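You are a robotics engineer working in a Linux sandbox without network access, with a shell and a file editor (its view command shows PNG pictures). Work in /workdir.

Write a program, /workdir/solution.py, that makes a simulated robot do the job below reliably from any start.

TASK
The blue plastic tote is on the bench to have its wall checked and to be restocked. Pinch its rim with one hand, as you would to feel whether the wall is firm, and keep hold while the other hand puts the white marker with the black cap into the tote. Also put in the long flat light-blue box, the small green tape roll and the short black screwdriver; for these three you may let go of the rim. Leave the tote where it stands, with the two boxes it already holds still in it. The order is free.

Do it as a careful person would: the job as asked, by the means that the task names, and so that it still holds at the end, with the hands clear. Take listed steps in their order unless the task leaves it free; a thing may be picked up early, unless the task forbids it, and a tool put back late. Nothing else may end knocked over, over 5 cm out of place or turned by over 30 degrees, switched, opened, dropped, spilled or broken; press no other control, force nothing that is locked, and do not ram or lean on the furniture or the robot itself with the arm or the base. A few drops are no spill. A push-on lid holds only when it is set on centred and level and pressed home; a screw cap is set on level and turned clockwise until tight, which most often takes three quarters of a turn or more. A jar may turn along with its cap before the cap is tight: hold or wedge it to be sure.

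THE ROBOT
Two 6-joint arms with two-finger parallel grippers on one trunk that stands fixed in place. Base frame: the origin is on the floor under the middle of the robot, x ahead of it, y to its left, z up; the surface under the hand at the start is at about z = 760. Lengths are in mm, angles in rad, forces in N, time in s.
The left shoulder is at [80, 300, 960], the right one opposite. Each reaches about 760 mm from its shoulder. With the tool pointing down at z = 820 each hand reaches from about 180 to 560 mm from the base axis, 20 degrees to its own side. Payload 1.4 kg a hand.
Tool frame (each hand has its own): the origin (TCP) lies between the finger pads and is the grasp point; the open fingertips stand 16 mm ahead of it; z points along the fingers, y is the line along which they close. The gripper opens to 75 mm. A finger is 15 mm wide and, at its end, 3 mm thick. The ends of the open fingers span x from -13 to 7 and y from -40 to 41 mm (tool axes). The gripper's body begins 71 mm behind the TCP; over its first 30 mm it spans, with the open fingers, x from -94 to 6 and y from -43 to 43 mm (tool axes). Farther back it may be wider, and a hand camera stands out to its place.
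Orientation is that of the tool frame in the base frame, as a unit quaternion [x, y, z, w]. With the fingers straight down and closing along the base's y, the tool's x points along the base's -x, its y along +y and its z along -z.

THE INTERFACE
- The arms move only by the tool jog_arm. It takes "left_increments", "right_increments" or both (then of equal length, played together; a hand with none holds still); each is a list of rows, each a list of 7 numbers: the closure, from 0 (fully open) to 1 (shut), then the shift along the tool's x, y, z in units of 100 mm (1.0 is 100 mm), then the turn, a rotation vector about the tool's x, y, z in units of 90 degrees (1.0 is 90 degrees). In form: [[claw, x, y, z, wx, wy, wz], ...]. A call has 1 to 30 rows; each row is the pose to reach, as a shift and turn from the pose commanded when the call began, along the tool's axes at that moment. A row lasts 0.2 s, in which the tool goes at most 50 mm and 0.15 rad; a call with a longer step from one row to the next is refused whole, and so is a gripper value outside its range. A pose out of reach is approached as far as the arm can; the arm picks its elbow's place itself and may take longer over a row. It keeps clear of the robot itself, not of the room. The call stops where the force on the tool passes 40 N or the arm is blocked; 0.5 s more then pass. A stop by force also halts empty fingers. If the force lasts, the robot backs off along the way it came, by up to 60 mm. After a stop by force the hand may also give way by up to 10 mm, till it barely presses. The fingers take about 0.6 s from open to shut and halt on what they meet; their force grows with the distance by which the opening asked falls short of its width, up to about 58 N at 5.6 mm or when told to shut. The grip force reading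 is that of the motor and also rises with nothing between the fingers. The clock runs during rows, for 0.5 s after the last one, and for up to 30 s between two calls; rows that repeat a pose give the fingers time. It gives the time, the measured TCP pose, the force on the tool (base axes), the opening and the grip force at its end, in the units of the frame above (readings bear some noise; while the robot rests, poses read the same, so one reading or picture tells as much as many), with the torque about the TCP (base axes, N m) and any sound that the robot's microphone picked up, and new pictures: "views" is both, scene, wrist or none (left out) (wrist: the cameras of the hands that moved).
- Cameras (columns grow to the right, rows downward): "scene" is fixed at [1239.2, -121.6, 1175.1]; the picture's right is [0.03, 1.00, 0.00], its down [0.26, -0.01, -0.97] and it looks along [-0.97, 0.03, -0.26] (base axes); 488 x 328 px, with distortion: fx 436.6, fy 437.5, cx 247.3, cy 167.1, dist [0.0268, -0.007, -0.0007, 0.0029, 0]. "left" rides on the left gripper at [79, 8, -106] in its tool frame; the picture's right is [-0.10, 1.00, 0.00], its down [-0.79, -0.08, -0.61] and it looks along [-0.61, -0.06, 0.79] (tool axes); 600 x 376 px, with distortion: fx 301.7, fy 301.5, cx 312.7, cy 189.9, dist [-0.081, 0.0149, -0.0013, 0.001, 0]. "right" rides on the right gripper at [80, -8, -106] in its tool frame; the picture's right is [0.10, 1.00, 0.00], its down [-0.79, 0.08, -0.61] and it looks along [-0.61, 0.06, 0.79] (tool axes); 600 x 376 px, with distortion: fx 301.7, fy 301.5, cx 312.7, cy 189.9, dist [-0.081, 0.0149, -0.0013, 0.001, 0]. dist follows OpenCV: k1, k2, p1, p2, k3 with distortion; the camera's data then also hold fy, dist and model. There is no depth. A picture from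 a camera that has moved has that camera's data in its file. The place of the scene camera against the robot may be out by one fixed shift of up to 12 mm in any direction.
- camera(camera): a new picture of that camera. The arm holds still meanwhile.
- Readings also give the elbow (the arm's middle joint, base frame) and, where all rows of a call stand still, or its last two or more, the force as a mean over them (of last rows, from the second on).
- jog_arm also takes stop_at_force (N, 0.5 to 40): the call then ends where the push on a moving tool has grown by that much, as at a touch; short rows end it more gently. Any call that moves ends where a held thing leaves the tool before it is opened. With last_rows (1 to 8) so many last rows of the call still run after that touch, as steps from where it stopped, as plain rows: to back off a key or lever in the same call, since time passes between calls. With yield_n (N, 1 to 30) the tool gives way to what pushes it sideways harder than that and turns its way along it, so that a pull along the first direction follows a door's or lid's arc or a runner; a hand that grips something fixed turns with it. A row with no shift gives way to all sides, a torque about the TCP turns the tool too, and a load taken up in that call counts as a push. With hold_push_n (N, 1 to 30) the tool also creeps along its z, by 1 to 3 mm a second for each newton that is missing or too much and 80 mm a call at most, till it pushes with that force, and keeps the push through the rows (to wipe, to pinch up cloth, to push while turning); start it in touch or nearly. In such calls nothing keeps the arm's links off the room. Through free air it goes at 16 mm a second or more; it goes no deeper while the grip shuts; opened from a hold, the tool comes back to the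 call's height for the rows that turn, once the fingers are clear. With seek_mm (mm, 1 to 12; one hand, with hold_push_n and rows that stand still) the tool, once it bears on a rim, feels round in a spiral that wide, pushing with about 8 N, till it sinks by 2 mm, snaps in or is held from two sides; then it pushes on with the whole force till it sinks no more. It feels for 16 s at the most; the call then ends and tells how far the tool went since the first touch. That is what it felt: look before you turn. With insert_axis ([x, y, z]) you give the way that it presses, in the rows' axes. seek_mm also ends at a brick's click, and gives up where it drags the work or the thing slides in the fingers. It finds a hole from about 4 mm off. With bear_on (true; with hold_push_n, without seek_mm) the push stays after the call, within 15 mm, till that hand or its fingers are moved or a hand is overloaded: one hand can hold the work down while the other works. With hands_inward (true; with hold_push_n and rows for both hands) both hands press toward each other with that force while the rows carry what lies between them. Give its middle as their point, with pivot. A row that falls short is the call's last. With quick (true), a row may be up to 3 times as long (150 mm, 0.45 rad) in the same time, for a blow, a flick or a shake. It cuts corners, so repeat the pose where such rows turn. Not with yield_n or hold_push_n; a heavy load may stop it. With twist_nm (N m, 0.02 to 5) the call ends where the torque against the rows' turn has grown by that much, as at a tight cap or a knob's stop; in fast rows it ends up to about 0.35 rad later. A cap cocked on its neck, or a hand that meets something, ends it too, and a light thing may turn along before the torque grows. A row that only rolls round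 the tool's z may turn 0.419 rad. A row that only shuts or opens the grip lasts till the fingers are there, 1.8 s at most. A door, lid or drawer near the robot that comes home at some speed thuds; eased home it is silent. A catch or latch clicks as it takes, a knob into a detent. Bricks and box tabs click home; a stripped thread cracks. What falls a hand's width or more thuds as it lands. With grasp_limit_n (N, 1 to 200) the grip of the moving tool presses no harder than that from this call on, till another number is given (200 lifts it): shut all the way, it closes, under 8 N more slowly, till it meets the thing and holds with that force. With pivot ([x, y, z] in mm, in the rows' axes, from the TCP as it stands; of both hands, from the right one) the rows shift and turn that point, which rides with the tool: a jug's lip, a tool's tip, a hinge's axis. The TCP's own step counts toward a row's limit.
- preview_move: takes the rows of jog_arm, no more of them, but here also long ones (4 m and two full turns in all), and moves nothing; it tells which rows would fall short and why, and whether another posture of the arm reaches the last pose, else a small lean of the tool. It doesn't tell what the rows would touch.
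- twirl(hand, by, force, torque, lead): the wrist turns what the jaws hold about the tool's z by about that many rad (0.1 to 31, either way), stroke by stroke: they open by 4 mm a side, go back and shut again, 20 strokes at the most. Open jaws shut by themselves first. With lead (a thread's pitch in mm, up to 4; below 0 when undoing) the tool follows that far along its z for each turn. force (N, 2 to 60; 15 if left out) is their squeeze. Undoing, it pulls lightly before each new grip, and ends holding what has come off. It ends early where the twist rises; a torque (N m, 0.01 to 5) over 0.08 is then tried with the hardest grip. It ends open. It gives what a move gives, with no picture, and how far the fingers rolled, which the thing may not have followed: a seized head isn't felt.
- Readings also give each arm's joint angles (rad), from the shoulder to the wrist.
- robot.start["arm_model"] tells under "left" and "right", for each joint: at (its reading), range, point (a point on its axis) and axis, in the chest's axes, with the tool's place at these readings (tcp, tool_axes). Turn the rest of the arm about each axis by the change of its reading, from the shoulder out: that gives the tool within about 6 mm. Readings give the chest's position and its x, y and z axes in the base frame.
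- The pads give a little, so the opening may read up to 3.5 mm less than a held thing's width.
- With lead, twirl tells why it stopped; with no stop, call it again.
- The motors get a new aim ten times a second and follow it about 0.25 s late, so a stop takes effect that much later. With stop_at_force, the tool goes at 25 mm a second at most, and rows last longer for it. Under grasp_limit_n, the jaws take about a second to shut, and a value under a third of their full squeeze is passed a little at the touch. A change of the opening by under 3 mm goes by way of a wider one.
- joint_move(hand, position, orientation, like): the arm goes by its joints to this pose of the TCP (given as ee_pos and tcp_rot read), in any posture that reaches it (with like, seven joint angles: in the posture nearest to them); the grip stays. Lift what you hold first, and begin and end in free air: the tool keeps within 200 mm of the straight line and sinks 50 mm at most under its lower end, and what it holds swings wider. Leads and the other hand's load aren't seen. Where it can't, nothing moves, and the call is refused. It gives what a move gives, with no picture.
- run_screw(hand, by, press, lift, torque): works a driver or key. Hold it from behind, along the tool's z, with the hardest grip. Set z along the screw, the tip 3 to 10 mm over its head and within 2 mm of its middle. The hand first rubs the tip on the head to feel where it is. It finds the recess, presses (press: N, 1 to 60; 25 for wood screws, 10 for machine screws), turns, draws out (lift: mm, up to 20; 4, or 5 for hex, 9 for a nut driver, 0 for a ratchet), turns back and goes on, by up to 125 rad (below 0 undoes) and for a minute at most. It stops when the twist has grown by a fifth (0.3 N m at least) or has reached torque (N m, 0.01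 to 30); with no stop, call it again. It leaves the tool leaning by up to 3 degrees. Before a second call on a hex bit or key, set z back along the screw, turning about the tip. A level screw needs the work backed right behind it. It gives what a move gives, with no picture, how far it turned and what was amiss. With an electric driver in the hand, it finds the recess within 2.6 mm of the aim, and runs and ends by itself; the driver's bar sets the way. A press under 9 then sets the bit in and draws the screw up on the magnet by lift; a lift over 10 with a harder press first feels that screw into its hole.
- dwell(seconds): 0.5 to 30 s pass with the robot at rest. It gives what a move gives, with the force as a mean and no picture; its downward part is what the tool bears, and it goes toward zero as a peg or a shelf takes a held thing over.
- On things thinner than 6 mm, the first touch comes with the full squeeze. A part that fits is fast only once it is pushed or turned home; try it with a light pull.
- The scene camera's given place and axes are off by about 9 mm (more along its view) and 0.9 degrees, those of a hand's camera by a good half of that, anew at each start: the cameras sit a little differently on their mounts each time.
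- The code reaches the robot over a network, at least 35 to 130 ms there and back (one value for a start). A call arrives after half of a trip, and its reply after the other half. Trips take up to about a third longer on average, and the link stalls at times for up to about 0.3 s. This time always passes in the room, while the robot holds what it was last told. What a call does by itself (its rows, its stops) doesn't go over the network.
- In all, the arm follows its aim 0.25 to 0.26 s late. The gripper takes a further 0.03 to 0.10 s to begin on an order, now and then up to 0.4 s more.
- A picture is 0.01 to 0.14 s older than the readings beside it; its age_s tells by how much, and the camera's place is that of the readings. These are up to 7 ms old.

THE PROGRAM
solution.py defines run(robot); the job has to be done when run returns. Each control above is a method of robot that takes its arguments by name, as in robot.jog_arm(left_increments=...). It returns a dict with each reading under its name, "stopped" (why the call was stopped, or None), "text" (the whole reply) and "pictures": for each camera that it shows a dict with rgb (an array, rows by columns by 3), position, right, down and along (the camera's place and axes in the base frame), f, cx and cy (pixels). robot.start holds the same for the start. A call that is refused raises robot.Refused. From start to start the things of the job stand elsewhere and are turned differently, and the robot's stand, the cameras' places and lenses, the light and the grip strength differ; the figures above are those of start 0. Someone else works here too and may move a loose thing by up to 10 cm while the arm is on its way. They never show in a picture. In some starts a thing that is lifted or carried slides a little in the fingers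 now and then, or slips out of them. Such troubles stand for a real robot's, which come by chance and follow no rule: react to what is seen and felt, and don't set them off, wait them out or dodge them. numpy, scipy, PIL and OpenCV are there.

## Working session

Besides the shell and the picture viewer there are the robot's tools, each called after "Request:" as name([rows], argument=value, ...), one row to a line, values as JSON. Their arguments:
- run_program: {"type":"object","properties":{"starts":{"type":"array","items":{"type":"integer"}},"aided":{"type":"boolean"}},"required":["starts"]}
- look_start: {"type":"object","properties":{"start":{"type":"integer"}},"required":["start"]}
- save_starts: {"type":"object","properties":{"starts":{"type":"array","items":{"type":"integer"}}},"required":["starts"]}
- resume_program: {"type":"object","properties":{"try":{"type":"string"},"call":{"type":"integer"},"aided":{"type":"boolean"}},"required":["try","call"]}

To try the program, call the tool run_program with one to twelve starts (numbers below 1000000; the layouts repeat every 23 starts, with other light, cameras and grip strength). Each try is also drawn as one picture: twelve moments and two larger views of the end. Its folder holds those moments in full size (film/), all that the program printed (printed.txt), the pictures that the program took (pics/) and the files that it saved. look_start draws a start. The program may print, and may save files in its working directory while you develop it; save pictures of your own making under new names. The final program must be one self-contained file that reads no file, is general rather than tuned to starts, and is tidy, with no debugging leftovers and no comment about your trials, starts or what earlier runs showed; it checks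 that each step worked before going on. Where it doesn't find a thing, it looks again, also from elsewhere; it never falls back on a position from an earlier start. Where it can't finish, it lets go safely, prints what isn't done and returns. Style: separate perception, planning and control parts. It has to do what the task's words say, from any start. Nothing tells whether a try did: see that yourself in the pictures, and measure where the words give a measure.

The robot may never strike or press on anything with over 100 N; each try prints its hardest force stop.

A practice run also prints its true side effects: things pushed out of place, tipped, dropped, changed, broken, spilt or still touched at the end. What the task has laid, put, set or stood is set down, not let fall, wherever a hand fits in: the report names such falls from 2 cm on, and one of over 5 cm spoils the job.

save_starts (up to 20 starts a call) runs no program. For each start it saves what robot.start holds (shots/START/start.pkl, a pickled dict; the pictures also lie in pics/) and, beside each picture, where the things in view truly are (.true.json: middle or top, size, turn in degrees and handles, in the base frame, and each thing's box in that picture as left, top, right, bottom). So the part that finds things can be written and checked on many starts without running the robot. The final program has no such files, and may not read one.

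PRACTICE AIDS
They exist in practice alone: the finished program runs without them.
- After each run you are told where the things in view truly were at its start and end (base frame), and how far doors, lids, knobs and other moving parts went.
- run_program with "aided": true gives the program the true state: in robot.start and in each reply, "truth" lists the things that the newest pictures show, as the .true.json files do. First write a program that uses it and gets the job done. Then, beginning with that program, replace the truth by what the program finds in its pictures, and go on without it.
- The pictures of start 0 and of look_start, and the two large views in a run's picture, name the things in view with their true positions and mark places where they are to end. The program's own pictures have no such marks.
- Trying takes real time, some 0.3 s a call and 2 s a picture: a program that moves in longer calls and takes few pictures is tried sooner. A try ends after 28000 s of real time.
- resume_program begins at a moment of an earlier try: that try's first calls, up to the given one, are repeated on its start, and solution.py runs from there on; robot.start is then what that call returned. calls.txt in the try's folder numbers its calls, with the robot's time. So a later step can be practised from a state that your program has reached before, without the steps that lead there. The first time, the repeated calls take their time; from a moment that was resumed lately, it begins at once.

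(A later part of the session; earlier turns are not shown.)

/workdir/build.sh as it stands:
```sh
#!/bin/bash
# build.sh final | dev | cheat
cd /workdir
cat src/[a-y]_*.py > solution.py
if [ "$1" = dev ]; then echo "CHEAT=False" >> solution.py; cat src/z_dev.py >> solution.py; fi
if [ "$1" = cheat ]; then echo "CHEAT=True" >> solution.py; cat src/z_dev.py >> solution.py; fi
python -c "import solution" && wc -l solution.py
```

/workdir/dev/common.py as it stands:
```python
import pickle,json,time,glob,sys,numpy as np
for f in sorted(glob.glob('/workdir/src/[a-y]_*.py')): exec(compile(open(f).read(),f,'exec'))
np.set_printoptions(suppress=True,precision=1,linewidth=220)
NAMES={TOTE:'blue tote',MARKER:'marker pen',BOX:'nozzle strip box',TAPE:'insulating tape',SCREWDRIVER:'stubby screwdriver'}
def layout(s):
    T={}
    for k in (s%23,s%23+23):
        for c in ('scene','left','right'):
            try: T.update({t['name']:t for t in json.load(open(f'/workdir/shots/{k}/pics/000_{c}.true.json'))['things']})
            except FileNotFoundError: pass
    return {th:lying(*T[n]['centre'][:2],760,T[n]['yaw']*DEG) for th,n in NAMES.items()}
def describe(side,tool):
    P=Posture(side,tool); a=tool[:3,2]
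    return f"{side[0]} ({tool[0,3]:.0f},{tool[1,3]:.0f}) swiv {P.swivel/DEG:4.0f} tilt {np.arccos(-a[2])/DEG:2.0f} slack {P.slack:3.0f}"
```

Request:
run_program(starts=[212,213,214,215,216,217,218,219,220,221,222])

```text
start 212: the program ran to its end; ended at 195 s after 137 calls; force stops 0; side effects: none; picture: runs/017_start212/film.png
truly, at the start (base frame, mm): marker pen middle [480.0, -250.0, 769.0], turned 0.0 degrees; blue tote middle [465.0, -39.0, 804.0], turned 154.0 degrees; nozzle strip box middle [425.0, 209.0, 770.0], turned -174.0 degrees; insulating tape middle [561.0, 440.0, 769.0], turned 171.0 degrees; stubby screwdriver middle [484.0, -457.0, 776.0], turned -31.0 degrees; lint-free foam pad middle [635.0, -325.0, 776.0]; filter box middle [499.0, -67.0, 795.0], turned -116.0 degrees; swab box middle [426.0, -20.0, 795.0], turned -116.0 degrees; blue print button middle [685.0, -212.0, 788.0], slid to -0.0 (shut 0.0, open 4.0); ink cartridge middle [727.0, 260.0, 835.0], turned -90.0 degrees; bench scale tare button middle [634.0, -525.0, 779.0], slid to -0.0 (shut 0.0, open 2.0); cartridge drawer middle [480.0, -90.0, 609.0], slid to 0.0 (shut 0.0, open 340.0); proof printer power switch middle [750.0, -212.0, 790.0], turned to 90.0 degrees (shut 0.0, open 90.0); bench scale middle [720.0, -470.0, 769.0], turned -90.0 degrees; lab beaker middle [770.0, -330.0, 807.0], turned -90.0 degrees; proof head middle [792.0, 260.0, 865.0], slid to 0.0 (shut 0.0, open 350.0)
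truly, at the end (base frame, mm): marker pen middle [460.0, -54.0, 834.0], turned 64.0 degrees; blue tote middle [465.0, -39.0, 804.0], turned 154.0 degrees; nozzle strip box middle [423.0, -15.0, 836.0], turned 63.0 degrees; insulating tape middle [536.0, -4.0, 835.0], turned 122.0 degrees; stubby screwdriver middle [487.0, -99.0, 842.0], turned 66.0 degrees; filter box middle [499.0, -68.0, 795.0], turned -116.0 degrees; swab box middle [426.0, -20.0, 795.0], turned -116.0 degrees; lint-free foam pad middle [635.0, -325.0, 776.0]; tool drawer middle [480.0, 360.0, 609.0], slid to 0.0 (shut 0.0, open 340.0); bench scale tare button middle [634.0, -525.0, 779.0], slid to -0.0 (shut 0.0, open 2.0)
truly, parts that move: blue print button slides from 0 (shut) to 4 (open) mm: -0 at the start, -0 to -0 on the way, -0 at the end; bench scale tare button slides from 0 (shut) to 2 (open) mm: -0 at the start, -0 to -0 on the way, -0 at the end; cartridge drawer slides from 0 (shut) to 340 (open) mm: 0 at the start, 0 to 0 on the way, 0 at the end; proof printer power switch turns from 0 (shut) to 90 (open) degrees: 90 at the start, 90 to 90 on the way, 90 at the end; proof head slides from 0 (shut) to 350 (open) mm: 0 at the start, 0 to 0 on the way, 0 at the end; tape drawer slides from 0 (shut) to 340 (open) mm: 0 at the start, 0 to 0 on the way, 0 at the end; tool drawer slides from 0 (shut) to 340 (open) mm: 0 at the start, 0 to 0 on the way, 0 at the end
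The marker is in the tote.
The light-blue box is in the tote.
The tape roll is in the tote.
The screwdriver is in the tote.

start 213: the program ran to its end; ended at 229 s after 152 calls; force stops 0; side effects: none; picture: runs/017_start213/film.png
truly, at the start (base frame, mm): marker pen middle [422.0, -324.0, 769.0], turned -95.0 degrees; blue tote middle [469.0, 0.0, 804.0], turned -2.0 degrees; nozzle strip box middle [431.0, 265.0, 770.0], turned -109.0 degrees; insulating tape middle [551.0, 313.0, 769.0], turned 26.0 degrees; stubby screwdriver middle [567.0, -364.0, 776.0], turned -58.0 degrees; filter box middle [426.0, 12.0, 795.0], turned 88.0 degrees; lint-free foam pad middle [685.0, -325.0, 776.0]; tool drawer middle [530.0, 360.0, 609.0], slid to 0.0 (shut 0.0, open 340.0); swab box middle [512.0, -2.0, 795.0], turned 88.0 degrees; blue print button middle [735.0, -212.0, 788.0], slid to -0.0 (shut 0.0, open 4.0); cartridge drawer middle [530.0, -90.0, 609.0], slid to 0.0 (shut 0.0, open 340.0); tape drawer middle [530.0, -540.0, 609.0], slid to 0.0 (shut 0.0, open 340.0); proof printer power switch middle [800.0, -212.0, 790.0], turned to 90.0 degrees (shut 0.0, open 90.0); bench scale middle [770.0, -470.0, 769.0], turned -90.0 degrees; lab beaker middle [820.0, -330.0, 807.0], turned -90.0 degrees; rubber stamp middle [680.0, -615.0, 799.0], turned -90.0 degrees
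truly, at the end (base frame, mm): marker pen middle [468.0, -20.0, 832.0], turned -93.0 degrees; blue tote middle [469.0, 0.0, 804.0], turned -2.0 degrees; nozzle strip box middle [421.0, 7.0, 836.0], turned -92.0 degrees; insulating tape middle [521.0, 63.0, 835.0], turned 23.0 degrees; stubby screwdriver middle [517.0, -44.0, 842.0], turned 86.0 degrees; filter box middle [426.0, 12.0, 795.0], turned 87.0 degrees
truly, parts that move: tool drawer slides from 0 (shut) to 340 (open) mm: 0 at the start, 0 to 0 on the way, 0 at the end; blue print button slides from 0 (shut) to 4 (open) mm: -0 at the start, -0 to -0 on the way, -0 at the end; cartridge drawer slides from 0 (shut) to 340 (open) mm: 0 at the start, 0 to 0 on the way, 0 at the end; tape drawer slides from 0 (shut) to 340 (open) mm: 0 at the start, 0 to 0 on the way, 0 at the end; proof printer power switch turns from 0 (shut) to 90 (open) degrees: 90 at the start, 90 to 90 on the way, 90 at the end; bench scale tare button slides from 0 (shut) to 2 (open) mm: -0 at the start, -0 to -0 on the way, -0 at the end; proof head slides from 0 (shut) to 350 (open) mm: 0 at the start, 0 to 0 on the way, 0 at the end
screwdriver: the screwdriver isn't seen where it was
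The marker is in the tote.
The light-blue box is in the tote.
The tape roll is in the tote.
The screwdriver is in the tote.

start 214: the program ran to its end; ended at 233 s after 162 calls; force stops 0; side effects: none; picture: runs/017_start214/film.png
truly, at the start (base frame, mm): marker pen middle [561.0, -244.0, 769.0], turned 61.0 degrees; blue tote middle [527.0, 2.0, 804.0], turned 14.0 degrees; nozzle strip box middle [519.0, 318.0, 770.0], turned 8.0 degrees; insulating tape middle [518.0, 568.0, 769.0], turned -31.0 degrees; stubby screwdriver middle [578.0, -417.0, 776.0], turned -166.0 degrees; lint-free foam pad middle [685.0, -275.0, 776.0]; filter box middle [483.0, 1.0, 795.0], turned 104.0 degrees; tool drawer middle [530.0, 410.0, 609.0], slid to 0.0 (shut 0.0, open 340.0); swab box middle [569.0, 13.0, 795.0], turned 104.0 degrees; bench scale tare button middle [684.0, -475.0, 779.0], slid to -0.0 (shut 0.0, open 2.0); tape drawer middle [530.0, -490.0, 609.0], slid to 0.0 (shut 0.0, open 340.0); blue print button middle [735.0, -162.0, 788.0], slid to -0.0 (shut 0.0, open 4.0); ink cartridge middle [777.0, 310.0, 835.0], turned -90.0 degrees; rubber stamp middle [680.0, -565.0, 799.0], turned -90.0 degrees; cartridge drawer middle [530.0, -40.0, 609.0], slid to 0.0 (shut 0.0, open 340.0); bench scale middle [770.0, -420.0, 769.0], turned -90.0 degrees
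truly, at the end (base frame, mm): marker pen middle [531.0, -12.0, 835.0], turned 104.0 degrees; blue tote middle [527.0, 2.0, 804.0], turned 14.0 degrees; nozzle strip box middle [481.0, -7.0, 836.0], turned -76.0 degrees; insulating tape middle [558.0, 76.0, 835.0], turned -47.0 degrees; stubby screwdriver middle [595.0, -23.0, 842.0], turned -75.0 degrees; filter box middle [483.0, 1.0, 795.0], turned 104.0 degrees
truly, parts that move: tool drawer slides from 0 (shut) to 340 (open) mm: 0 at the start, 0 to 0 on the way, 0 at the end; bench scale tare button slides from 0 (shut) to 2 (open) mm: -0 at the start, -0 to -0 on the way, -0 at the end; tape drawer slides from 0 (shut) to 340 (open) mm: 0 at the start, 0 to 0 on the way, 0 at the end; blue print button slides from 0 (shut) to 4 (open) mm: -0 at the start, -0 to -0 on the way, -0 at the end; cartridge drawer slides from 0 (shut) to 340 (open) mm: 0 at the start, 0 to 0 on the way, 0 at the end; proof printer power switch turns from 0 (shut) to 90 (open) degrees: 90 at the start, 90 to 90 on the way, 90 at the end; proof head slides from 0 (shut) to 350 (open) mm: 0 at the start, 0 to 0 on the way, 0 at the end
The marker is in the tote.
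The light-blue box is in the tote.
The tape roll is in the tote.
The screwdriver is in the tote.

start 215: the program ran to its end; ended at 211 s after 134 calls; force stops 0; side effects: none; picture: runs/017_start215/film.png
truly, at the start (base frame, mm): marker pen middle [513.0, -277.0, 769.0], turned -76.0 degrees; blue tote middle [422.0, -40.0, 804.0], turned -5.0 degrees; nozzle strip box middle [480.0, 257.0, 770.0], turned -136.0 degrees; insulating tape middle [374.0, 399.0, 769.0], turned 79.0 degrees; stubby screwdriver middle [453.0, -423.0, 776.0], turned 160.0 degrees; lint-free foam pad middle [635.0, -325.0, 776.0]; swab box middle [465.0, -44.0, 795.0], turned 85.0 degrees; filter box middle [380.0, -26.0, 795.0], turned 85.0 degrees; blue print button middle [685.0, -212.0, 788.0], slid to -0.0 (shut 0.0, open 4.0); ink cartridge middle [727.0, 260.0, 835.0], turned -90.0 degrees; proof printer power switch middle [750.0, -212.0, 790.0], turned to 90.0 degrees (shut 0.0, open 90.0); bench scale middle [720.0, -470.0, 769.0], turned -90.0 degrees; lab beaker middle [770.0, -330.0, 807.0], turned -90.0 degrees; proof head middle [792.0, 260.0, 865.0], slid to 0.0 (shut 0.0, open 350.0); rubber stamp middle [630.0, -615.0, 799.0], turned -90.0 degrees; proof sheet middle [740.0, 80.0, 782.0], its own corners [[686.0, 153.0, 782.0], [689.0, 5.0, 782.0], [794.0, 7.0, 782.0], [791.0, 155.0, 782.0]], 100% lying open
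truly, at the end (base frame, mm): marker pen middle [419.0, -60.0, 834.0], turned -95.0 degrees; blue tote middle [422.0, -40.0, 804.0], turned -5.0 degrees; nozzle strip box middle [373.0, -34.0, 836.0], turned 84.0 degrees; insulating tape middle [478.0, 20.0, 835.0], turned 72.0 degrees; stubby screwdriver middle [466.0, -82.0, 842.0], turned -97.0 degrees; filter box middle [380.0, -26.0, 795.0], turned 85.0 degrees; swab box middle [465.0, -44.0, 795.0], turned 85.0 degrees; lint-free foam pad middle [635.0, -325.0, 776.0]; tool drawer middle [480.0, 360.0, 609.0], slid to 0.0 (shut 0.0, open 340.0)
truly, parts that move: blue print button slides from 0 (shut) to 4 (open) mm: -0 at the start, -0 to -0 on the way, -0 at the end; proof printer power switch turns from 0 (shut) to 90 (open) degrees: 90 at the start, 90 to 90 on the way, 90 at the end; proof head slides from 0 (shut) to 350 (open) mm: 0 at the start, 0 to 0 on the way, 0 at the end; cartridge drawer slides from 0 (shut) to 340 (open) mm: 0 at the start, 0 to 0 on the way, 0 at the end; tape drawer slides from 0 (shut) to 340 (open) mm: 0 at the start, 0 to 0 on the way, 0 at the end; tool drawer slides from 0 (shut) to 340 (open) mm: 0 at the start, 0 to 0 on the way, 0 at the end; bench scale tare button slides from 0 (shut) to 2 (open) mm: -0 at the start, -0 to -0 on the way, -0 at the end
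The marker is in the tote.
The light-blue box is in the tote.
The tape roll is in the tote.
The screwdriver is in the tote.

start 216: the program ran to its end; ended at 231 s after 160 calls; force stops 0; side effects: none; picture: runs/017_start216/film.png
truly, at the start (base frame, mm): marker pen middle [434.0, -227.0, 769.0], turned 88.0 degrees; blue tote middle [455.0, 5.0, 804.0], turned 96.0 degrees; nozzle strip box middle [402.0, 181.0, 770.0], turned -9.0 degrees; insulating tape middle [393.0, 321.0, 769.0], turned 67.0 degrees; stubby screwdriver middle [385.0, -433.0, 776.0], turned 40.0 degrees; lint-free foam pad middle [635.0, -325.0, 776.0]; swab box middle [450.0, 48.0, 795.0], turned -174.0 degrees; filter box middle [450.0, -39.0, 795.0], turned -174.0 degrees; tool drawer middle [480.0, 360.0, 609.0], slid to 0.0 (shut 0.0, open 340.0); blue print button middle [685.0, -212.0, 788.0], slid to -0.0 (shut 0.0, open 4.0); cartridge drawer middle [480.0, -90.0, 609.0], slid to 0.0 (shut 0.0, open 340.0); proof printer power switch middle [750.0, -212.0, 790.0], turned to 90.0 degrees (shut 0.0, open 90.0); bench scale middle [720.0, -470.0, 769.0], turned -90.0 degrees; lab beaker middle [770.0, -330.0, 807.0], turned -90.0 degrees; proof head middle [792.0, 260.0, 865.0], slid to 0.0 (shut 0.0, open 350.0); rubber stamp middle [630.0, -615.0, 799.0], turned -90.0 degrees
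truly, at the end (base frame, mm): marker pen middle [431.0, -1.0, 833.0], turned 6.0 degrees; blue tote middle [455.0, 5.0, 804.0], turned 96.0 degrees; nozzle strip box middle [447.0, 51.0, 836.0], turned 7.0 degrees; insulating tape middle [526.0, -36.0, 835.0], turned 21.0 degrees; stubby screwdriver middle [415.0, -46.0, 842.0], turned 5.0 degrees; swab box middle [450.0, 44.0, 795.0], turned -176.0 degrees; filter box middle [451.0, -40.0, 795.0], turned -174.0 degrees; lint-free foam pad middle [635.0, -325.0, 776.0]; tool drawer middle [480.0, 360.0, 609.0], slid to 0.0 (shut 0.0, open 340.0)
truly, parts that move: tool drawer slides from 0 (shut) to 340 (open) mm: 0 at the start, 0 to 0 on the way, 0 at the end; blue print button slides from 0 (shut) to 4 (open) mm: -0 at the start, -0 to -0 on the way, -0 at the end; cartridge drawer slides from 0 (shut) to 340 (open) mm: 0 at the start, 0 to 0 on the way, 0 at the end; proof printer power switch turns from 0 (shut) to 90 (open) degrees: 90 at the start, 90 to 90 on the way, 90 at the end; proof head slides from 0 (shut) to 350 (open) mm: 0 at the start, 0 to 0 on the way, 0 at the end; tape drawer slides from 0 (shut) to 340 (open) mm: 0 at the start, 0 to 0 on the way, 0 at the end; bench scale tare button slides from 0 (shut) to 2 (open) mm: -0 at the start, -0 to -0 on the way, -0 at the end
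light-blue box: it has slipped out of the fingers
The marker is in the tote.
The light-blue box is in the tote.
The tape roll is in the tote.
The screwdriver is in the tote.

start 217: the program ran to its end; ended at 205 s after 139 calls; force stops 0; side effects: none; picture: runs/017_start217/film.png
truly, at the start (base frame, mm): marker pen middle [554.0, -239.0, 769.0], turned 81.0 degrees; blue tote middle [527.0, -10.0, 804.0], turned -92.0 degrees; nozzle strip box middle [443.0, 269.0, 770.0], turned 4.0 degrees; insulating tape middle [629.0, 320.0, 769.0], turned 76.0 degrees; stubby screwdriver middle [559.0, -362.0, 776.0], turned -179.0 degrees; swab box middle [526.0, -53.0, 795.0], turned -2.0 degrees; lint-free foam pad middle [685.0, -325.0, 776.0]; tool drawer middle [530.0, 360.0, 609.0], slid to 0.0 (shut 0.0, open 340.0); filter box middle [538.0, 33.0, 795.0], turned -2.0 degrees; blue print button middle [735.0, -212.0, 788.0], slid to -0.0 (shut 0.0, open 4.0); cartridge drawer middle [530.0, -90.0, 609.0], slid to 0.0 (shut 0.0, open 340.0); bench scale tare button middle [684.0, -525.0, 779.0], slid to -0.0 (shut 0.0, open 2.0); ink cartridge middle [777.0, 260.0, 835.0], turned -90.0 degrees; tape drawer middle [530.0, -540.0, 609.0], slid to 0.0 (shut 0.0, open 340.0); proof printer power switch middle [800.0, -212.0, 790.0], turned to 90.0 degrees (shut 0.0, open 90.0); bench scale middle [770.0, -470.0, 769.0], turned -90.0 degrees
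truly, at the end (base frame, mm): marker pen middle [507.0, -11.0, 833.0], turned -2.0 degrees; blue tote middle [527.0, -10.0, 804.0], turned -92.0 degrees; nozzle strip box middle [524.0, 37.0, 836.0], turned -2.0 degrees; insulating tape middle [457.0, -59.0, 835.0], turned -21.0 degrees; stubby screwdriver middle [551.0, -58.0, 842.0], turned 179.0 degrees; swab box middle [524.0, -54.0, 795.0], turned -2.0 degrees
truly, parts that move: tool drawer slides from 0 (shut) to 340 (open) mm: 0 at the start, 0 to 0 on the way, 0 at the end; blue print button slides from 0 (shut) to 4 (open) mm: -0 at the start, -0 to -0 on the way, -0 at the end; cartridge drawer slides from 0 (shut) to 340 (open) mm: 0 at the start, 0 to 0 on the way, 0 at the end; bench scale tare button slides from 0 (shut) to 2 (open) mm: -0 at the start, -0 to -0 on the way, -0 at the end; tape drawer slides from 0 (shut) to 340 (open) mm: 0 at the start, 0 to 0 on the way, 0 at the end; proof printer power switch turns from 0 (shut) to 90 (open) degrees: 90 at the start, 90 to 90 on the way, 90 at the end; proof head slides from 0 (shut) to 350 (open) mm: 0 at the start, 0 to 0 on the way, 0 at the end
tape roll: the tape roll lies 57 mm and 1 degrees from where it was thought to be
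The marker is in the tote.
The light-blue box is in the tote.
The tape roll is in the tote.
The screwdriver is in the tote.

start 218: the program ran to its end; ended at 211 s after 137 calls; force stops 0; side effects: none; picture: runs/017_start218/film.png
truly, at the start (base frame, mm): marker pen middle [519.0, -236.0, 769.0], turned 116.0 degrees; blue tote middle [550.0, 33.0, 804.0], turned -171.0 degrees; nozzle strip box middle [532.0, 298.0, 770.0], turned -25.0 degrees; insulating tape middle [516.0, 414.0, 769.0], turned 175.0 degrees; stubby screwdriver middle [507.0, -456.0, 776.0], turned -43.0 degrees; swab box middle [508.0, 26.0, 795.0], turned -81.0 degrees; lint-free foam pad middle [685.0, -325.0, 776.0]; tool drawer middle [530.0, 360.0, 609.0], slid to 0.0 (shut 0.0, open 340.0); filter box middle [594.0, 30.0, 795.0], turned -81.0 degrees; blue print button middle [735.0, -212.0, 788.0], slid to -0.0 (shut 0.0, open 4.0); cartridge drawer middle [530.0, -90.0, 609.0], slid to 0.0 (shut 0.0, open 340.0); bench scale tare button middle [684.0, -525.0, 779.0], slid to -0.0 (shut 0.0, open 2.0); ink cartridge middle [777.0, 260.0, 835.0], turned -90.0 degrees; tape drawer middle [530.0, -540.0, 609.0], slid to 0.0 (shut 0.0, open 340.0); proof printer power switch middle [800.0, -212.0, 790.0], turned to 90.0 degrees (shut 0.0, open 90.0); bench scale middle [770.0, -470.0, 769.0], turned -90.0 degrees
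truly, at the end (base frame, mm): marker pen middle [554.0, 15.0, 834.0], turned 99.0 degrees; blue tote middle [550.0, 33.0, 804.0], turned -171.0 degrees; nozzle strip box middle [503.0, 29.0, 836.0], turned -81.0 degrees; insulating tape middle [588.0, 103.0, 835.0], turned 171.0 degrees; stubby screwdriver middle [622.0, 1.0, 842.0], turned 99.0 degrees; swab box middle [506.0, 27.0, 795.0], turned -81.0 degrees; lint-free foam pad middle [685.0, -325.0, 776.0]
truly, parts that move: tool drawer slides from 0 (shut) to 340 (open) mm: 0 at the start, 0 to 0 on the way, 0 at the end; blue print button slides from 0 (shut) to 4 (open) mm: -0 at the start, -0 to -0 on the way, -0 at the end; cartridge drawer slides from 0 (shut) to 340 (open) mm: 0 at the start, 0 to 0 on the way, 0 at the end; bench scale tare button slides from 0 (shut) to 2 (open) mm: -0 at the start, -0 to -0 on the way, -0 at the end; tape drawer slides from 0 (shut) to 340 (open) mm: 0 at the start, 0 to 0 on the way, 0 at the end; proof printer power switch turns from 0 (shut) to 90 (open) degrees: 90 at the start, 90 to 90 on the way, 90 at the end; proof head slides from 0 (shut) to 350 (open) mm: 0 at the start, 0 to 0 on the way, 0 at the end; cleaner spray bottle trigger turns from 0 (shut) to 20 (open) degrees: -0 at the start, -0 to -0 on the way, -0 at the end
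The marker is in the tote.
The light-blue box is in the tote.
The tape roll is in the tote.
The screwdriver is in the tote.

start 219: the program ran to its end; ended at 361 s after 247 calls; force stops 0; side effects: none; picture: runs/017_start219/film.png
truly, at the start (base frame, mm): marker pen middle [505.0, -289.0, 769.0], turned 11.0 degrees; blue tote middle [540.0, -50.0, 804.0], turned 0.0 degrees; nozzle strip box middle [572.0, 171.0, 770.0], turned 162.0 degrees; insulating tape middle [623.0, 471.0, 769.0], turned -37.0 degrees; stubby screwdriver middle [548.0, -370.0, 776.0], turned -159.0 degrees; filter box middle [497.0, -40.0, 795.0], turned 90.0 degrees; tool drawer middle [530.0, 310.0, 609.0], slid to 0.0 (shut 0.0, open 340.0); lint-free foam pad middle [685.0, -375.0, 776.0]; swab box middle [583.0, -50.0, 795.0], turned 90.0 degrees; cartridge drawer middle [530.0, -140.0, 609.0], slid to 0.0 (shut 0.0, open 340.0); blue print button middle [735.0, -262.0, 788.0], slid to -0.0 (shut 0.0, open 4.0); ink cartridge middle [777.0, 210.0, 835.0], turned -90.0 degrees; proof printer power switch middle [800.0, -262.0, 790.0], turned to 90.0 degrees (shut 0.0, open 90.0); tape drawer middle [530.0, -590.0, 609.0], slid to 0.0 (shut 0.0, open 340.0); lab beaker middle [820.0, -380.0, 807.0], turned -90.0 degrees; bench scale middle [770.0, -520.0, 769.0], turned -90.0 degrees
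truly, at the end (base frame, mm): marker pen middle [539.0, -205.0, 770.0], turned 13.0 degrees; blue tote middle [540.0, -50.0, 804.0], turned 0.0 degrees; nozzle strip box middle [493.0, -50.0, 836.0], turned 90.0 degrees; insulating tape middle [578.0, 14.0, 835.0], turned -79.0 degrees; stubby screwdriver middle [564.0, -89.0, 842.0], turned -117.0 degrees; filter box middle [497.0, -40.0, 795.0], turned 90.0 degrees
truly, parts that move: tool drawer slides from 0 (shut) to 340 (open) mm: 0 at the start, 0 to 0 on the way, 0 at the end; cartridge drawer slides from 0 (shut) to 340 (open) mm: 0 at the start, 0 to 0 on the way, 0 at the end; blue print button slides from 0 (shut) to 4 (open) mm: -0 at the start, -0 to -0 on the way, -0 at the end; proof printer power switch turns from 0 (shut) to 90 (open) degrees: 90 at the start, 90 to 90 on the way, 90 at the end; tape drawer slides from 0 (shut) to 340 (open) mm: 0 at the start, 0 to 0 on the way, 0 at the end; bench scale tare button slides from 0 (shut) to 2 (open) mm: -0 at the start, -0 to -0 on the way, -0 at the end; proof head slides from 0 (shut) to 350 (open) mm: 0 at the start, 0 to 0 on the way, 0 at the end
marker: the marker isn't seen where it was
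marker: there is no way to take it up and bring it into the tote
marker: no place on the rim leaves room for the other hand
marker: no place on the rim leaves room for the other hand
marker: no place on the rim leaves room for the other hand
marker: no place on the rim leaves room for the other hand
marker: no place on the rim leaves room for the other hand
marker: no place on the rim leaves room for the other hand
marker: no place on the rim leaves room for the other hand
marker: no place on the rim leaves room for the other hand
marker: no place on the rim leaves room for the other hand
marker: no place on the rim leaves room for the other hand
marker: no place on the rim leaves room for the other hand
marker: no place on the rim leaves room for the other hand
marker: no place on the rim leaves room for the other hand
marker: no place on the rim leaves room for the other hand
Not done: the marker isn't in the tote, as far as can be seen.
The light-blue box is in the tote.
The tape roll is in the tote.
The screwdriver is in the tote.

start 220: the program ran to its end; ended at 220 s after 140 calls; force stops 0; side effects: none; picture: runs/017_start220/film.png
truly, at the start (base frame, mm): marker pen middle [508.0, -377.0, 769.0], turned -67.0 degrees; blue tote middle [451.0, -82.0, 804.0], turned -174.0 degrees; nozzle strip box middle [553.0, 299.0, 770.0], turned -89.0 degrees; insulating tape middle [475.0, 359.0, 769.0], turned -99.0 degrees; stubby screwdriver middle [378.0, -385.0, 776.0], turned -36.0 degrees; tool drawer middle [480.0, 310.0, 609.0], slid to 0.0 (shut 0.0, open 340.0); tape drawer middle [480.0, -590.0, 609.0], slid to 0.0 (shut 0.0, open 340.0); bench scale tare button middle [634.0, -575.0, 779.0], slid to -0.0 (shut 0.0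, open 2.0); ink cartridge middle [727.0, 210.0, 835.0], turned -90.0 degrees; rubber stamp middle [630.0, -665.0, 799.0], turned -90.0 degrees; lint-free foam pad middle [635.0, -375.0, 776.0]; swab box middle [408.0, -87.0, 795.0], turned -84.0 degrees; proof head middle [792.0, 210.0, 865.0], slid to 0.0 (shut 0.0, open 350.0); filter box middle [495.0, -87.0, 795.0], turned -84.0 degrees; bench scale middle [720.0, -520.0, 769.0], turned -90.0 degrees; proof sheet middle [805.0, 440.0, 760.0], its own corners [[758.0, 517.0, 760.0], [747.0, 370.0, 760.0], [852.0, 363.0, 760.0], [863.0, 510.0, 760.0]], 100% lying open
truly, at the end (base frame, mm): marker pen middle [455.0, -101.0, 834.0], turned 96.0 degrees; blue tote middle [452.0, -83.0, 804.0], turned -174.0 degrees; nozzle strip box middle [401.0, -88.0, 836.0], turned -84.0 degrees; insulating tape middle [493.0, -13.0, 835.0], turned -99.0 degrees; stubby screwdriver middle [502.0, -119.0, 842.0], turned 99.0 degrees; swab box middle [409.0, -87.0, 795.0], turned -84.0 degrees; filter box middle [496.0, -88.0, 795.0], turned -84.0 degrees; lint-free foam pad middle [635.0, -375.0, 776.0]; tool drawer middle [480.0, 310.0, 609.0], slid to 0.0 (shut 0.0, open 340.0); blue print button middle [685.0, -262.0, 788.0], slid to -0.0 (shut 0.0, open 4.0)
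truly, parts that move: tool drawer slides from 0 (shut) to 340 (open) mm: 0 at the start, 0 to 0 on the way, 0 at the end; tape drawer slides from 0 (shut) to 340 (open) mm: 0 at the start, 0 to 0 on the way, 0 at the end; bench scale tare button slides from 0 (shut) to 2 (open) mm: -0 at the start, -0 to -0 on the way, -0 at the end; proof head slides from 0 (shut) to 350 (open) mm: 0 at the start, 0 to 0 on the way, 0 at the end; blue print button slides from 0 (shut) to 4 (open) mm: -0 at the start, -0 to -0 on the way, -0 at the end; cartridge drawer slides from 0 (shut) to 340 (open) mm: 0 at the start, 0 to 0 on the way, 0 at the end; proof printer power switch turns from 0 (shut) to 90 (open) degrees: 90 at the start, 90 to 90 on the way, 90 at the end
The marker is in the tote.
The light-blue box is in the tote.
The tape roll is in the tote.
The screwdriver is in the tote.

start 221: the program ran to its end; ended at 205 s after 138 calls; force stops 0; side effects: none; picture: runs/017_start221/film.png
truly, at the start (base frame, mm): marker pen middle [478.0, -241.0, 769.0], turned 151.0 degrees; blue tote middle [451.0, -11.0, 804.0], turned 57.0 degrees; nozzle strip box middle [422.0, 289.0, 770.0], turned 40.0 degrees; insulating tape middle [473.0, 497.0, 769.0], turned -67.0 degrees; stubby screwdriver middle [530.0, -379.0, 776.0], turned -111.0 degrees; lint-free foam pad middle [635.0, -275.0, 776.0]; filter box middle [419.0, -42.0, 795.0], turned 147.0 degrees; swab box middle [475.0, 25.0, 795.0], turned 147.0 degrees; bench scale tare button middle [634.0, -475.0, 779.0], slid to -0.0 (shut 0.0, open 2.0); blue print button middle [685.0, -162.0, 788.0], slid to -0.0 (shut 0.0, open 4.0); ink cartridge middle [727.0, 310.0, 835.0],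 turned -90.0 degrees; bench scale middle [720.0, -420.0, 769.0], turned -90.0 degrees; rubber stamp middle [630.0, -565.0, 799.0], turned -90.0 degrees; lab beaker middle [770.0, -280.0, 807.0], turned -90.0 degrees; cartridge drawer middle [480.0, -40.0, 609.0], slid to 0.0 (shut 0.0, open 340.0); proof printer power switch middle [750.0, -162.0, 790.0], turned to 90.0 degrees (shut 0.0, open 90.0)
truly, at the end (base frame, mm): marker pen middle [470.0, -24.0, 835.0], turned 147.0 degrees; blue tote middle [450.0, -12.0, 804.0], turned 57.0 degrees; nozzle strip box middle [470.0, 31.0, 836.0], turned -33.0 degrees; insulating tape middle [369.0, -16.0, 835.0], turned -109.0 degrees; stubby screwdriver middle [462.0, -77.0, 842.0], turned -35.0 degrees; filter box middle [419.0, -42.0, 795.0], turned 147.0 degrees; lint-free foam pad middle [635.0, -275.0, 776.0]; bench scale tare button middle [634.0, -475.0, 779.0], slid to -0.0 (shut 0.0, open 2.0); swab box middle [474.0, 24.0, 795.0], turned 147.0 degrees; tool drawer middle [480.0, 410.0, 609.0], slid to 0.0 (shut 0.0, open 340.0)
truly, parts that move: bench scale tare button slides from 0 (shut) to 2 (open) mm: -0 at the start, -0 to -0 on the way, -0 at the end; blue print button slides from 0 (shut) to 4 (open) mm: -0 at the start, -0 to -0 on the way, -0 at the end; cartridge drawer slides from 0 (shut) to 340 (open) mm: 0 at the start, 0 to 0 on the way, 0 at the end; proof printer power switch turns from 0 (shut) to 90 (open) degrees: 90 at the start, 90 to 90 on the way, 90 at the end; tape drawer slides from 0 (shut) to 340 (open) mm: 0 at the start, 0 to 0 on the way, 0 at the end; tool drawer slides from 0 (shut) to 340 (open) mm: 0 at the start, 0 to 0 on the way, 0 at the end; proof head slides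 from 0 (shut) to 350 (open) mm: 0 at the start, 0 to 0 on the way, 0 at the end
The marker is in the tote.
The light-blue box is in the tote.
The tape roll is in the tote.
The screwdriver is in the tote.

start 222: the program ran to its end; ended at 682 s after 408 calls; force stops 0; side effects: strip pack was dropped, not set down; nozzle strip box was let fall 8 cm into its place; picture: runs/017_start222/film.png
truly, at the start (base frame, mm): marker pen middle [429.0, -387.0, 769.0], turned 151.0 degrees; blue tote middle [418.0, -88.0, 804.0], turned -123.0 degrees; nozzle strip box middle [496.0, 229.0, 770.0], turned 84.0 degrees; insulating tape middle [448.0, 392.0, 769.0], turned -12.0 degrees; stubby screwdriver middle [450.0, -512.0, 776.0], turned -146.0 degrees; swab box middle [395.0, -124.0, 795.0], turned -33.0 degrees; lint-free foam pad middle [585.0, -375.0, 776.0]; blue print button middle [635.0, -262.0, 788.0], slid to -0.0 (shut 0.0, open 4.0); filter box middle [450.0, -57.0, 795.0], turned -33.0 degrees; ink cartridge middle [677.0, 210.0, 835.0], turned -90.0 degrees; proof printer power switch middle [700.0, -262.0, 790.0], turned to 90.0 degrees (shut 0.0, open 90.0); lab beaker middle [720.0, -380.0, 807.0], turned -90.0 degrees; bench scale tare button middle [584.0, -575.0, 779.0], slid to -0.0 (shut 0.0, open 2.0); proof head middle [742.0, 210.0, 865.0], slid to 0.0 (shut 0.0, open 350.0); bench scale middle [670.0, -520.0, 769.0], turned -90.0 degrees; proof sheet middle [755.0, 440.0, 760.0], its own corners [[708.0, 517.0, 760.0], [697.0, 370.0, 760.0], [802.0, 363.0, 760.0], [813.0, 510.0, 760.0]], 100% lying open
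truly, at the end (base frame, mm): marker pen middle [423.0, -117.0, 835.0], turned 147.0 degrees; blue tote middle [416.0, -91.0, 804.0], turned -122.0 degrees; nozzle strip box middle [518.0, 228.0, 783.0], turned 104.0 degrees; insulating tape middle [386.0, -17.0, 835.0], turned -108.0 degrees; stubby screwdriver middle [482.0, -69.0, 842.0], turned 148.0 degrees; swab box middle [399.0, -116.0, 795.0], turned -34.0 degrees; lint-free foam pad middle [585.0, -375.0, 776.0]; filter box middle [452.0, -57.0, 795.0], turned -34.0 degrees; blue print button middle [635.0, -262.0, 788.0], slid to -0.0 (shut 0.0, open 4.0); tool drawer middle [430.0, 310.0, 609.0], slid to 0.0 (shut 0.0, open 340.0); bench scale tare button middle [584.0, -575.0, 779.0], slid to -0.0 (shut 0.0, open 2.0)
truly, parts that move: blue print button slides from 0 (shut) to 4 (open) mm: -0 at the start, -0 to -0 on the way, -0 at the end; proof printer power switch turns from 0 (shut) to 90 (open) degrees: 90 at the start, 90 to 90 on the way, 90 at the end; bench scale tare button slides from 0 (shut) to 2 (open) mm: -0 at the start, -0 to -0 on the way, -0 at the end; proof head slides from 0 (shut) to 350 (open) mm: 0 at the start, 0 to 0 on the way, 0 at the end; cartridge drawer slides from 0 (shut) to 340 (open) mm: 0 at the start, 0 to 0 on the way, 0 at the end; tape drawer slides from 0 (shut) to 340 (open) mm: 0 at the start, 0 to 0 on the way, 0 at the end; tool drawer slides from 0 (shut) to 340 (open) mm: 0 at the start, 0 to 0 on the way, 0 at the end; cleaner spray bottle trigger turns from 0 (shut) to 20 (open) degrees: -0 at the start, -0 to -0 on the way, -0 at the end
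light-blue box: the light-blue box isn't seen where it was
light-blue box: it has slipped out of the fingers
light-blue box: it has slipped out of the fingers
light-blue box: the light-blue box isn't seen where it was
light-blue box: the light-blue box isn't seen where it was
light-blue box: the light-blue box lies 30 mm and 1 degrees from where it was thought to be
light-blue box: the fingers didn't close on it
light-blue box: the light-blue box lies 24 mm and 1 degrees from where it was thought to be
light-blue box: the light-blue box lies 20 mm and 1 degrees from where it was thought to be
light-blue box: the light-blue box lies 34 mm and 1 degrees from where it was thought to be
light-blue box: the light-blue box isn't seen where it was
light-blue box: the light-blue box lies 50 mm and 0 degrees from where it was thought to be
light-blue box: the light-blue box lies 28 mm and 0 degrees from where it was thought to be
light-blue box: the light-blue box lies 36 mm and 1 degrees from where it was thought to be
light-blue box: the light-blue box lies 55 mm and 1 degrees from where it was thought to be
light-blue box: the light-blue box lies 21 mm and 0 degrees from where it was thought to be
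The marker is in the tote.
The light-blue box is in the tote.
The tape roll is in the tote.
The screwdriver is in the tote.
```

View /workdir/runs/017_start222/film.png

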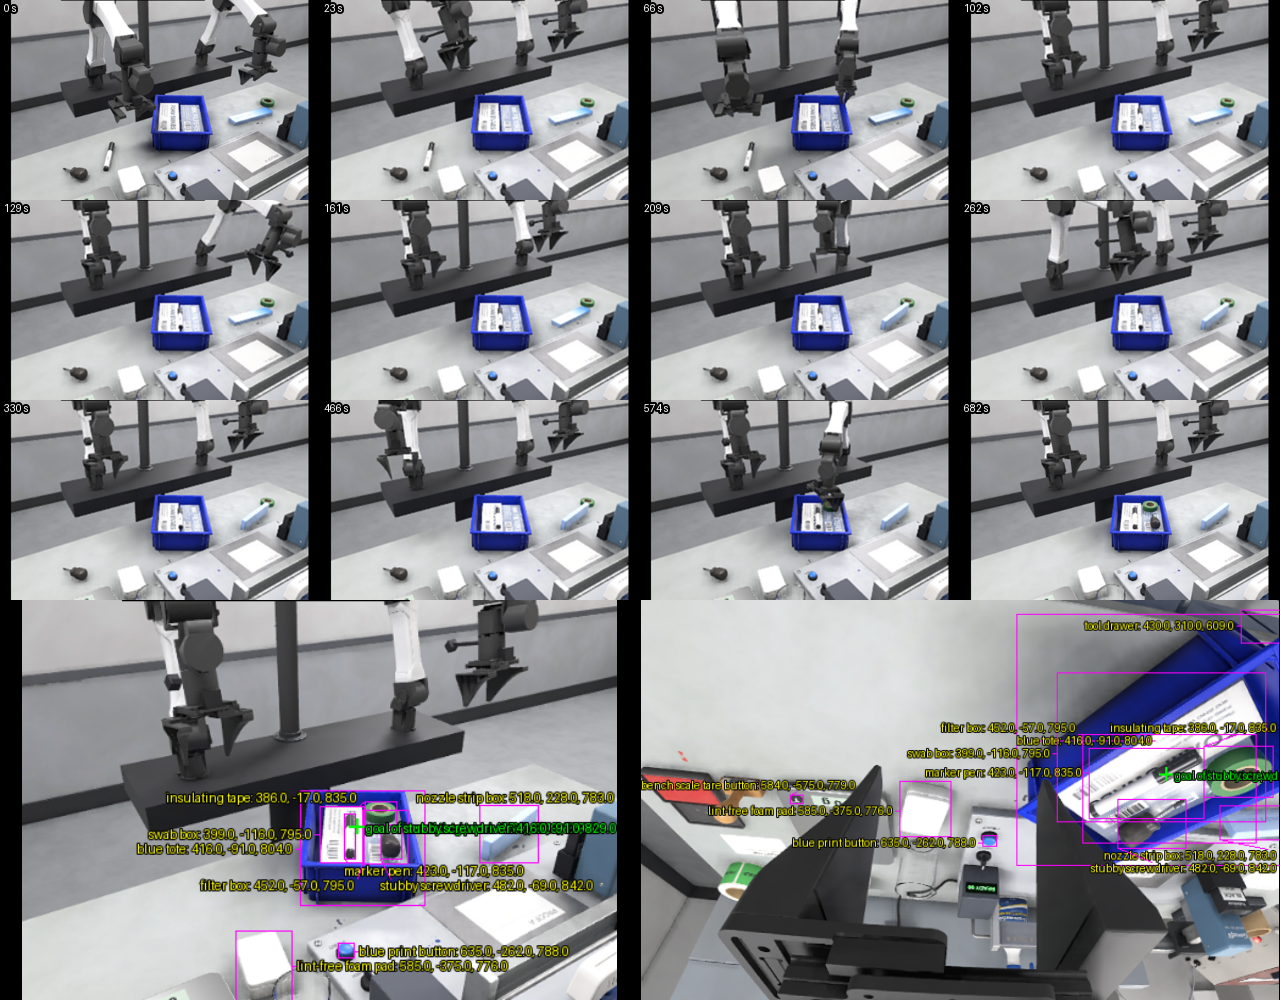

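View /workdir/runs/017_start219/film.png

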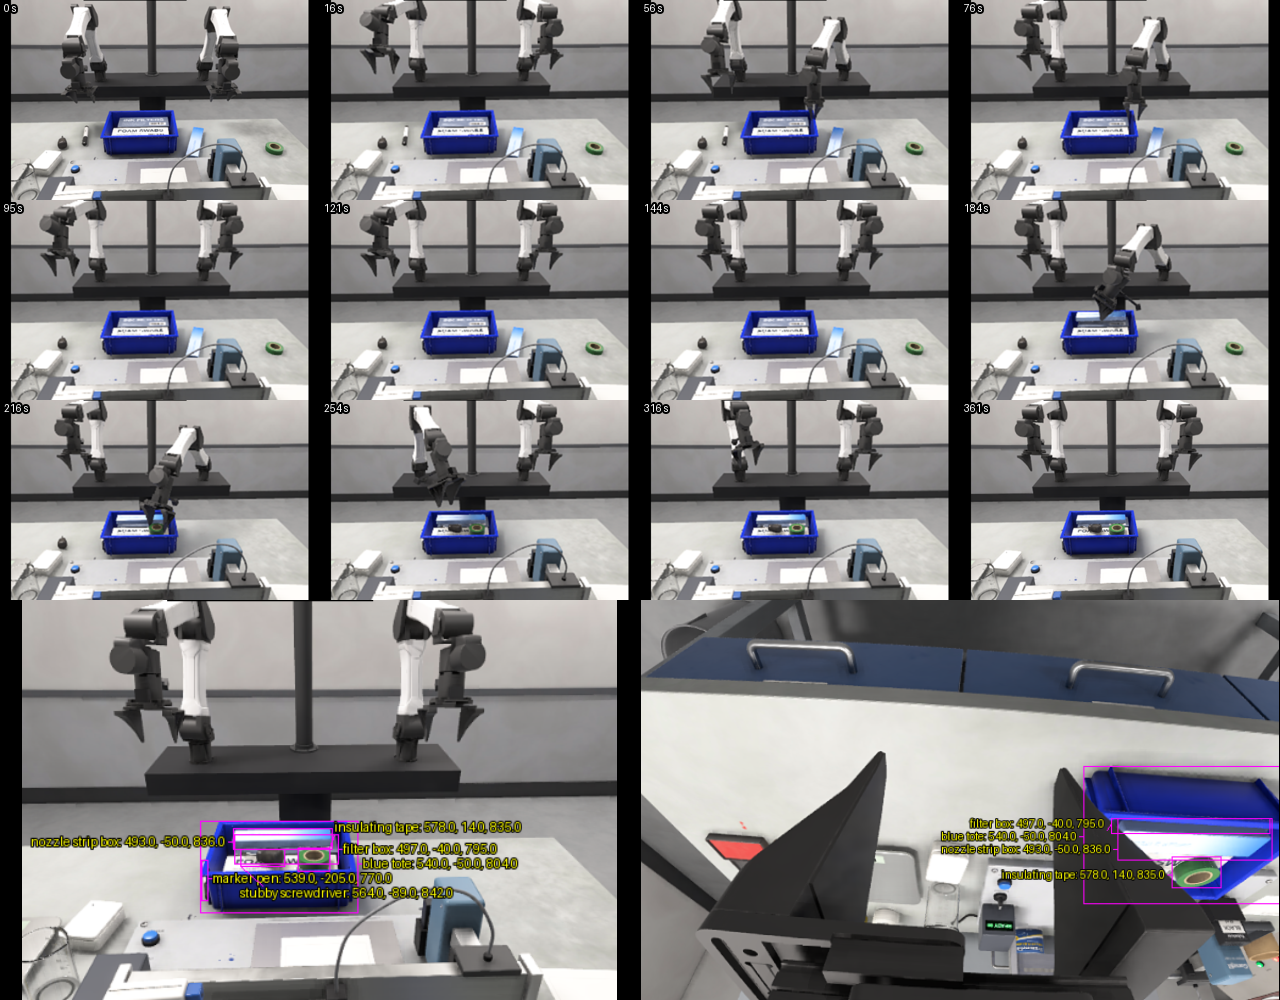

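```bash
cd /workdir && ./build.sh dev && cat dev/show.py dev/moved.py dev/dig.sh; ls runs/017_start222/pics | head -5; ls runs/017_start222/pics | wc -l
```

```text
1655 solution.py
exec(open('/workdir/dev/common.py').read())
BYNAME={t.name:t for t in (TOTE,)+GOODS}
def picture(view,k): return cv2.resize((np.clip(view.image[:,:,::-1]/1.5,0,1)**0.8*255).astype(np.uint8),None,fx=k,fy=k,interpolation=cv2.INTER_CUBIC)
def overlay(im,view,parts,pose,k):
    S,uv,n,w,*_=view.trace(pose,parts,3)
    for a,b,ww in zip(view.project(apply(pose,S)),uv,w):
        cv2.circle(im,tuple(np.round((a+0.5)*k-0.5).astype(int).tolist()),1,(0,0,255),-1)
        if ww>0.2: cv2.circle(im,tuple(np.round((b+0.5)*k-0.5).astype(int).tolist()),1,(0,255,0),-1)
def mkview(o):
    shot=Shot(*o['shot']); v=View(shot.picture,o['bench']); v.hide_gripper(inverse(o['mount']),shot.gap); return shot,v
def montage(ims,cols,path='/workdir/dev/z.png'):
    while len(ims)%cols: ims.append(np.zeros_like(ims[0]))
    cv2.imwrite(path,np.vstack([np.hstack(ims[i:i+cols]) for i in range(0,len(ims),cols)]))
def rundir(run):
    a=str(run).split('.'); return glob.glob(f'/workdir/runs/{int(a[0]):03d}_'+('*' if len(a)<2 else 'start'+a[1]))[0]
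def load(run): return pickle.load(open(rundir(run)+'/log.pkl','rb'))
if __name__=='__main__' and sys.argv[0].endswith('show.py'):
    ims=[]; n=len(sys.argv)-1; k=1.3 if n<=4 else 1 if n<=9 else 0.75; cache={}
    for a in sys.argv[1:]:
        run,i=a.split(':'); log=cache.get(run) or cache.setdefault(run,load(run))
        if i[0]=='h':
            o=log['inhand'][int(i[1:])]; shot,v=mkview(o); im=picture(v,k)
            overlay(im,v,BYNAME[o['thing']].parts,inverse(o['mount'])@(o['guess'] if o['result'] is None else o['result']),k)
        else:
            o=log['obs'][int(i)]; shot,v=mkview(o); im=picture(v,k); cam=o['tool']@o['mount']
            for nme,P in o['poses'].items():
                if nme in o['seen'] or nme in o['wanted']: overlay(im,v,BYNAME[nme].parts,o['fits'][nme][0] if 'fits' in o and nme in o['fits'] else inverse(cam)@P,k)
        m=cv2.resize(v.usable,None,fx=k,fy=k,interpolation=cv2.INTER_NEAREST).astype(np.uint8)
        cv2.drawContours(im,cv2.findContours(m,cv2.RETR_LIST,cv2.CHAIN_APPROX_SIMPLE)[0],-1,(0,160,160),1)
        cv2.putText(im,a,(5,20),0,0.6,(0,255,255),2); ims.append(im)
    montage(ims,2 if n<=4 else 3 if n<=9 else 4)
exec(open('/workdir/dev/show.py').read())
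for run in sys.argv[1:]:
    log=load(run); last={}; print('##',run)
    for n,(k,r) in enumerate(log['calls'],1):
        for t in r.get('truth') or []:
            c=np.r_[t['centre'],t.get('yaw',0) or 0]
            if t['name']!='proof sheet' and t['name'] in last and (norm(c[:3]-last[t['name']][0][:3])>2.5): print(f"  #{last[t['name']][1]}-#{n} {t['name']} {last[t['name']][0]} -> {c}")
            last[t['name']]=(c,n)
#!/bin/bash
# digest of runs: dig.sh 008 [pattern]
for d in /workdir/runs/$1_*; do echo "## $(basename $d)"; grep -E "${2:-DISCOVER|  no  |!!|reach|stopped}" $d/trace.txt | sed 's/  */ /g' | cut -c1-${W:-190} | uniq; done
000_left.json
000_left.png
000_right.json
000_right.png
000_scene.json
310
```

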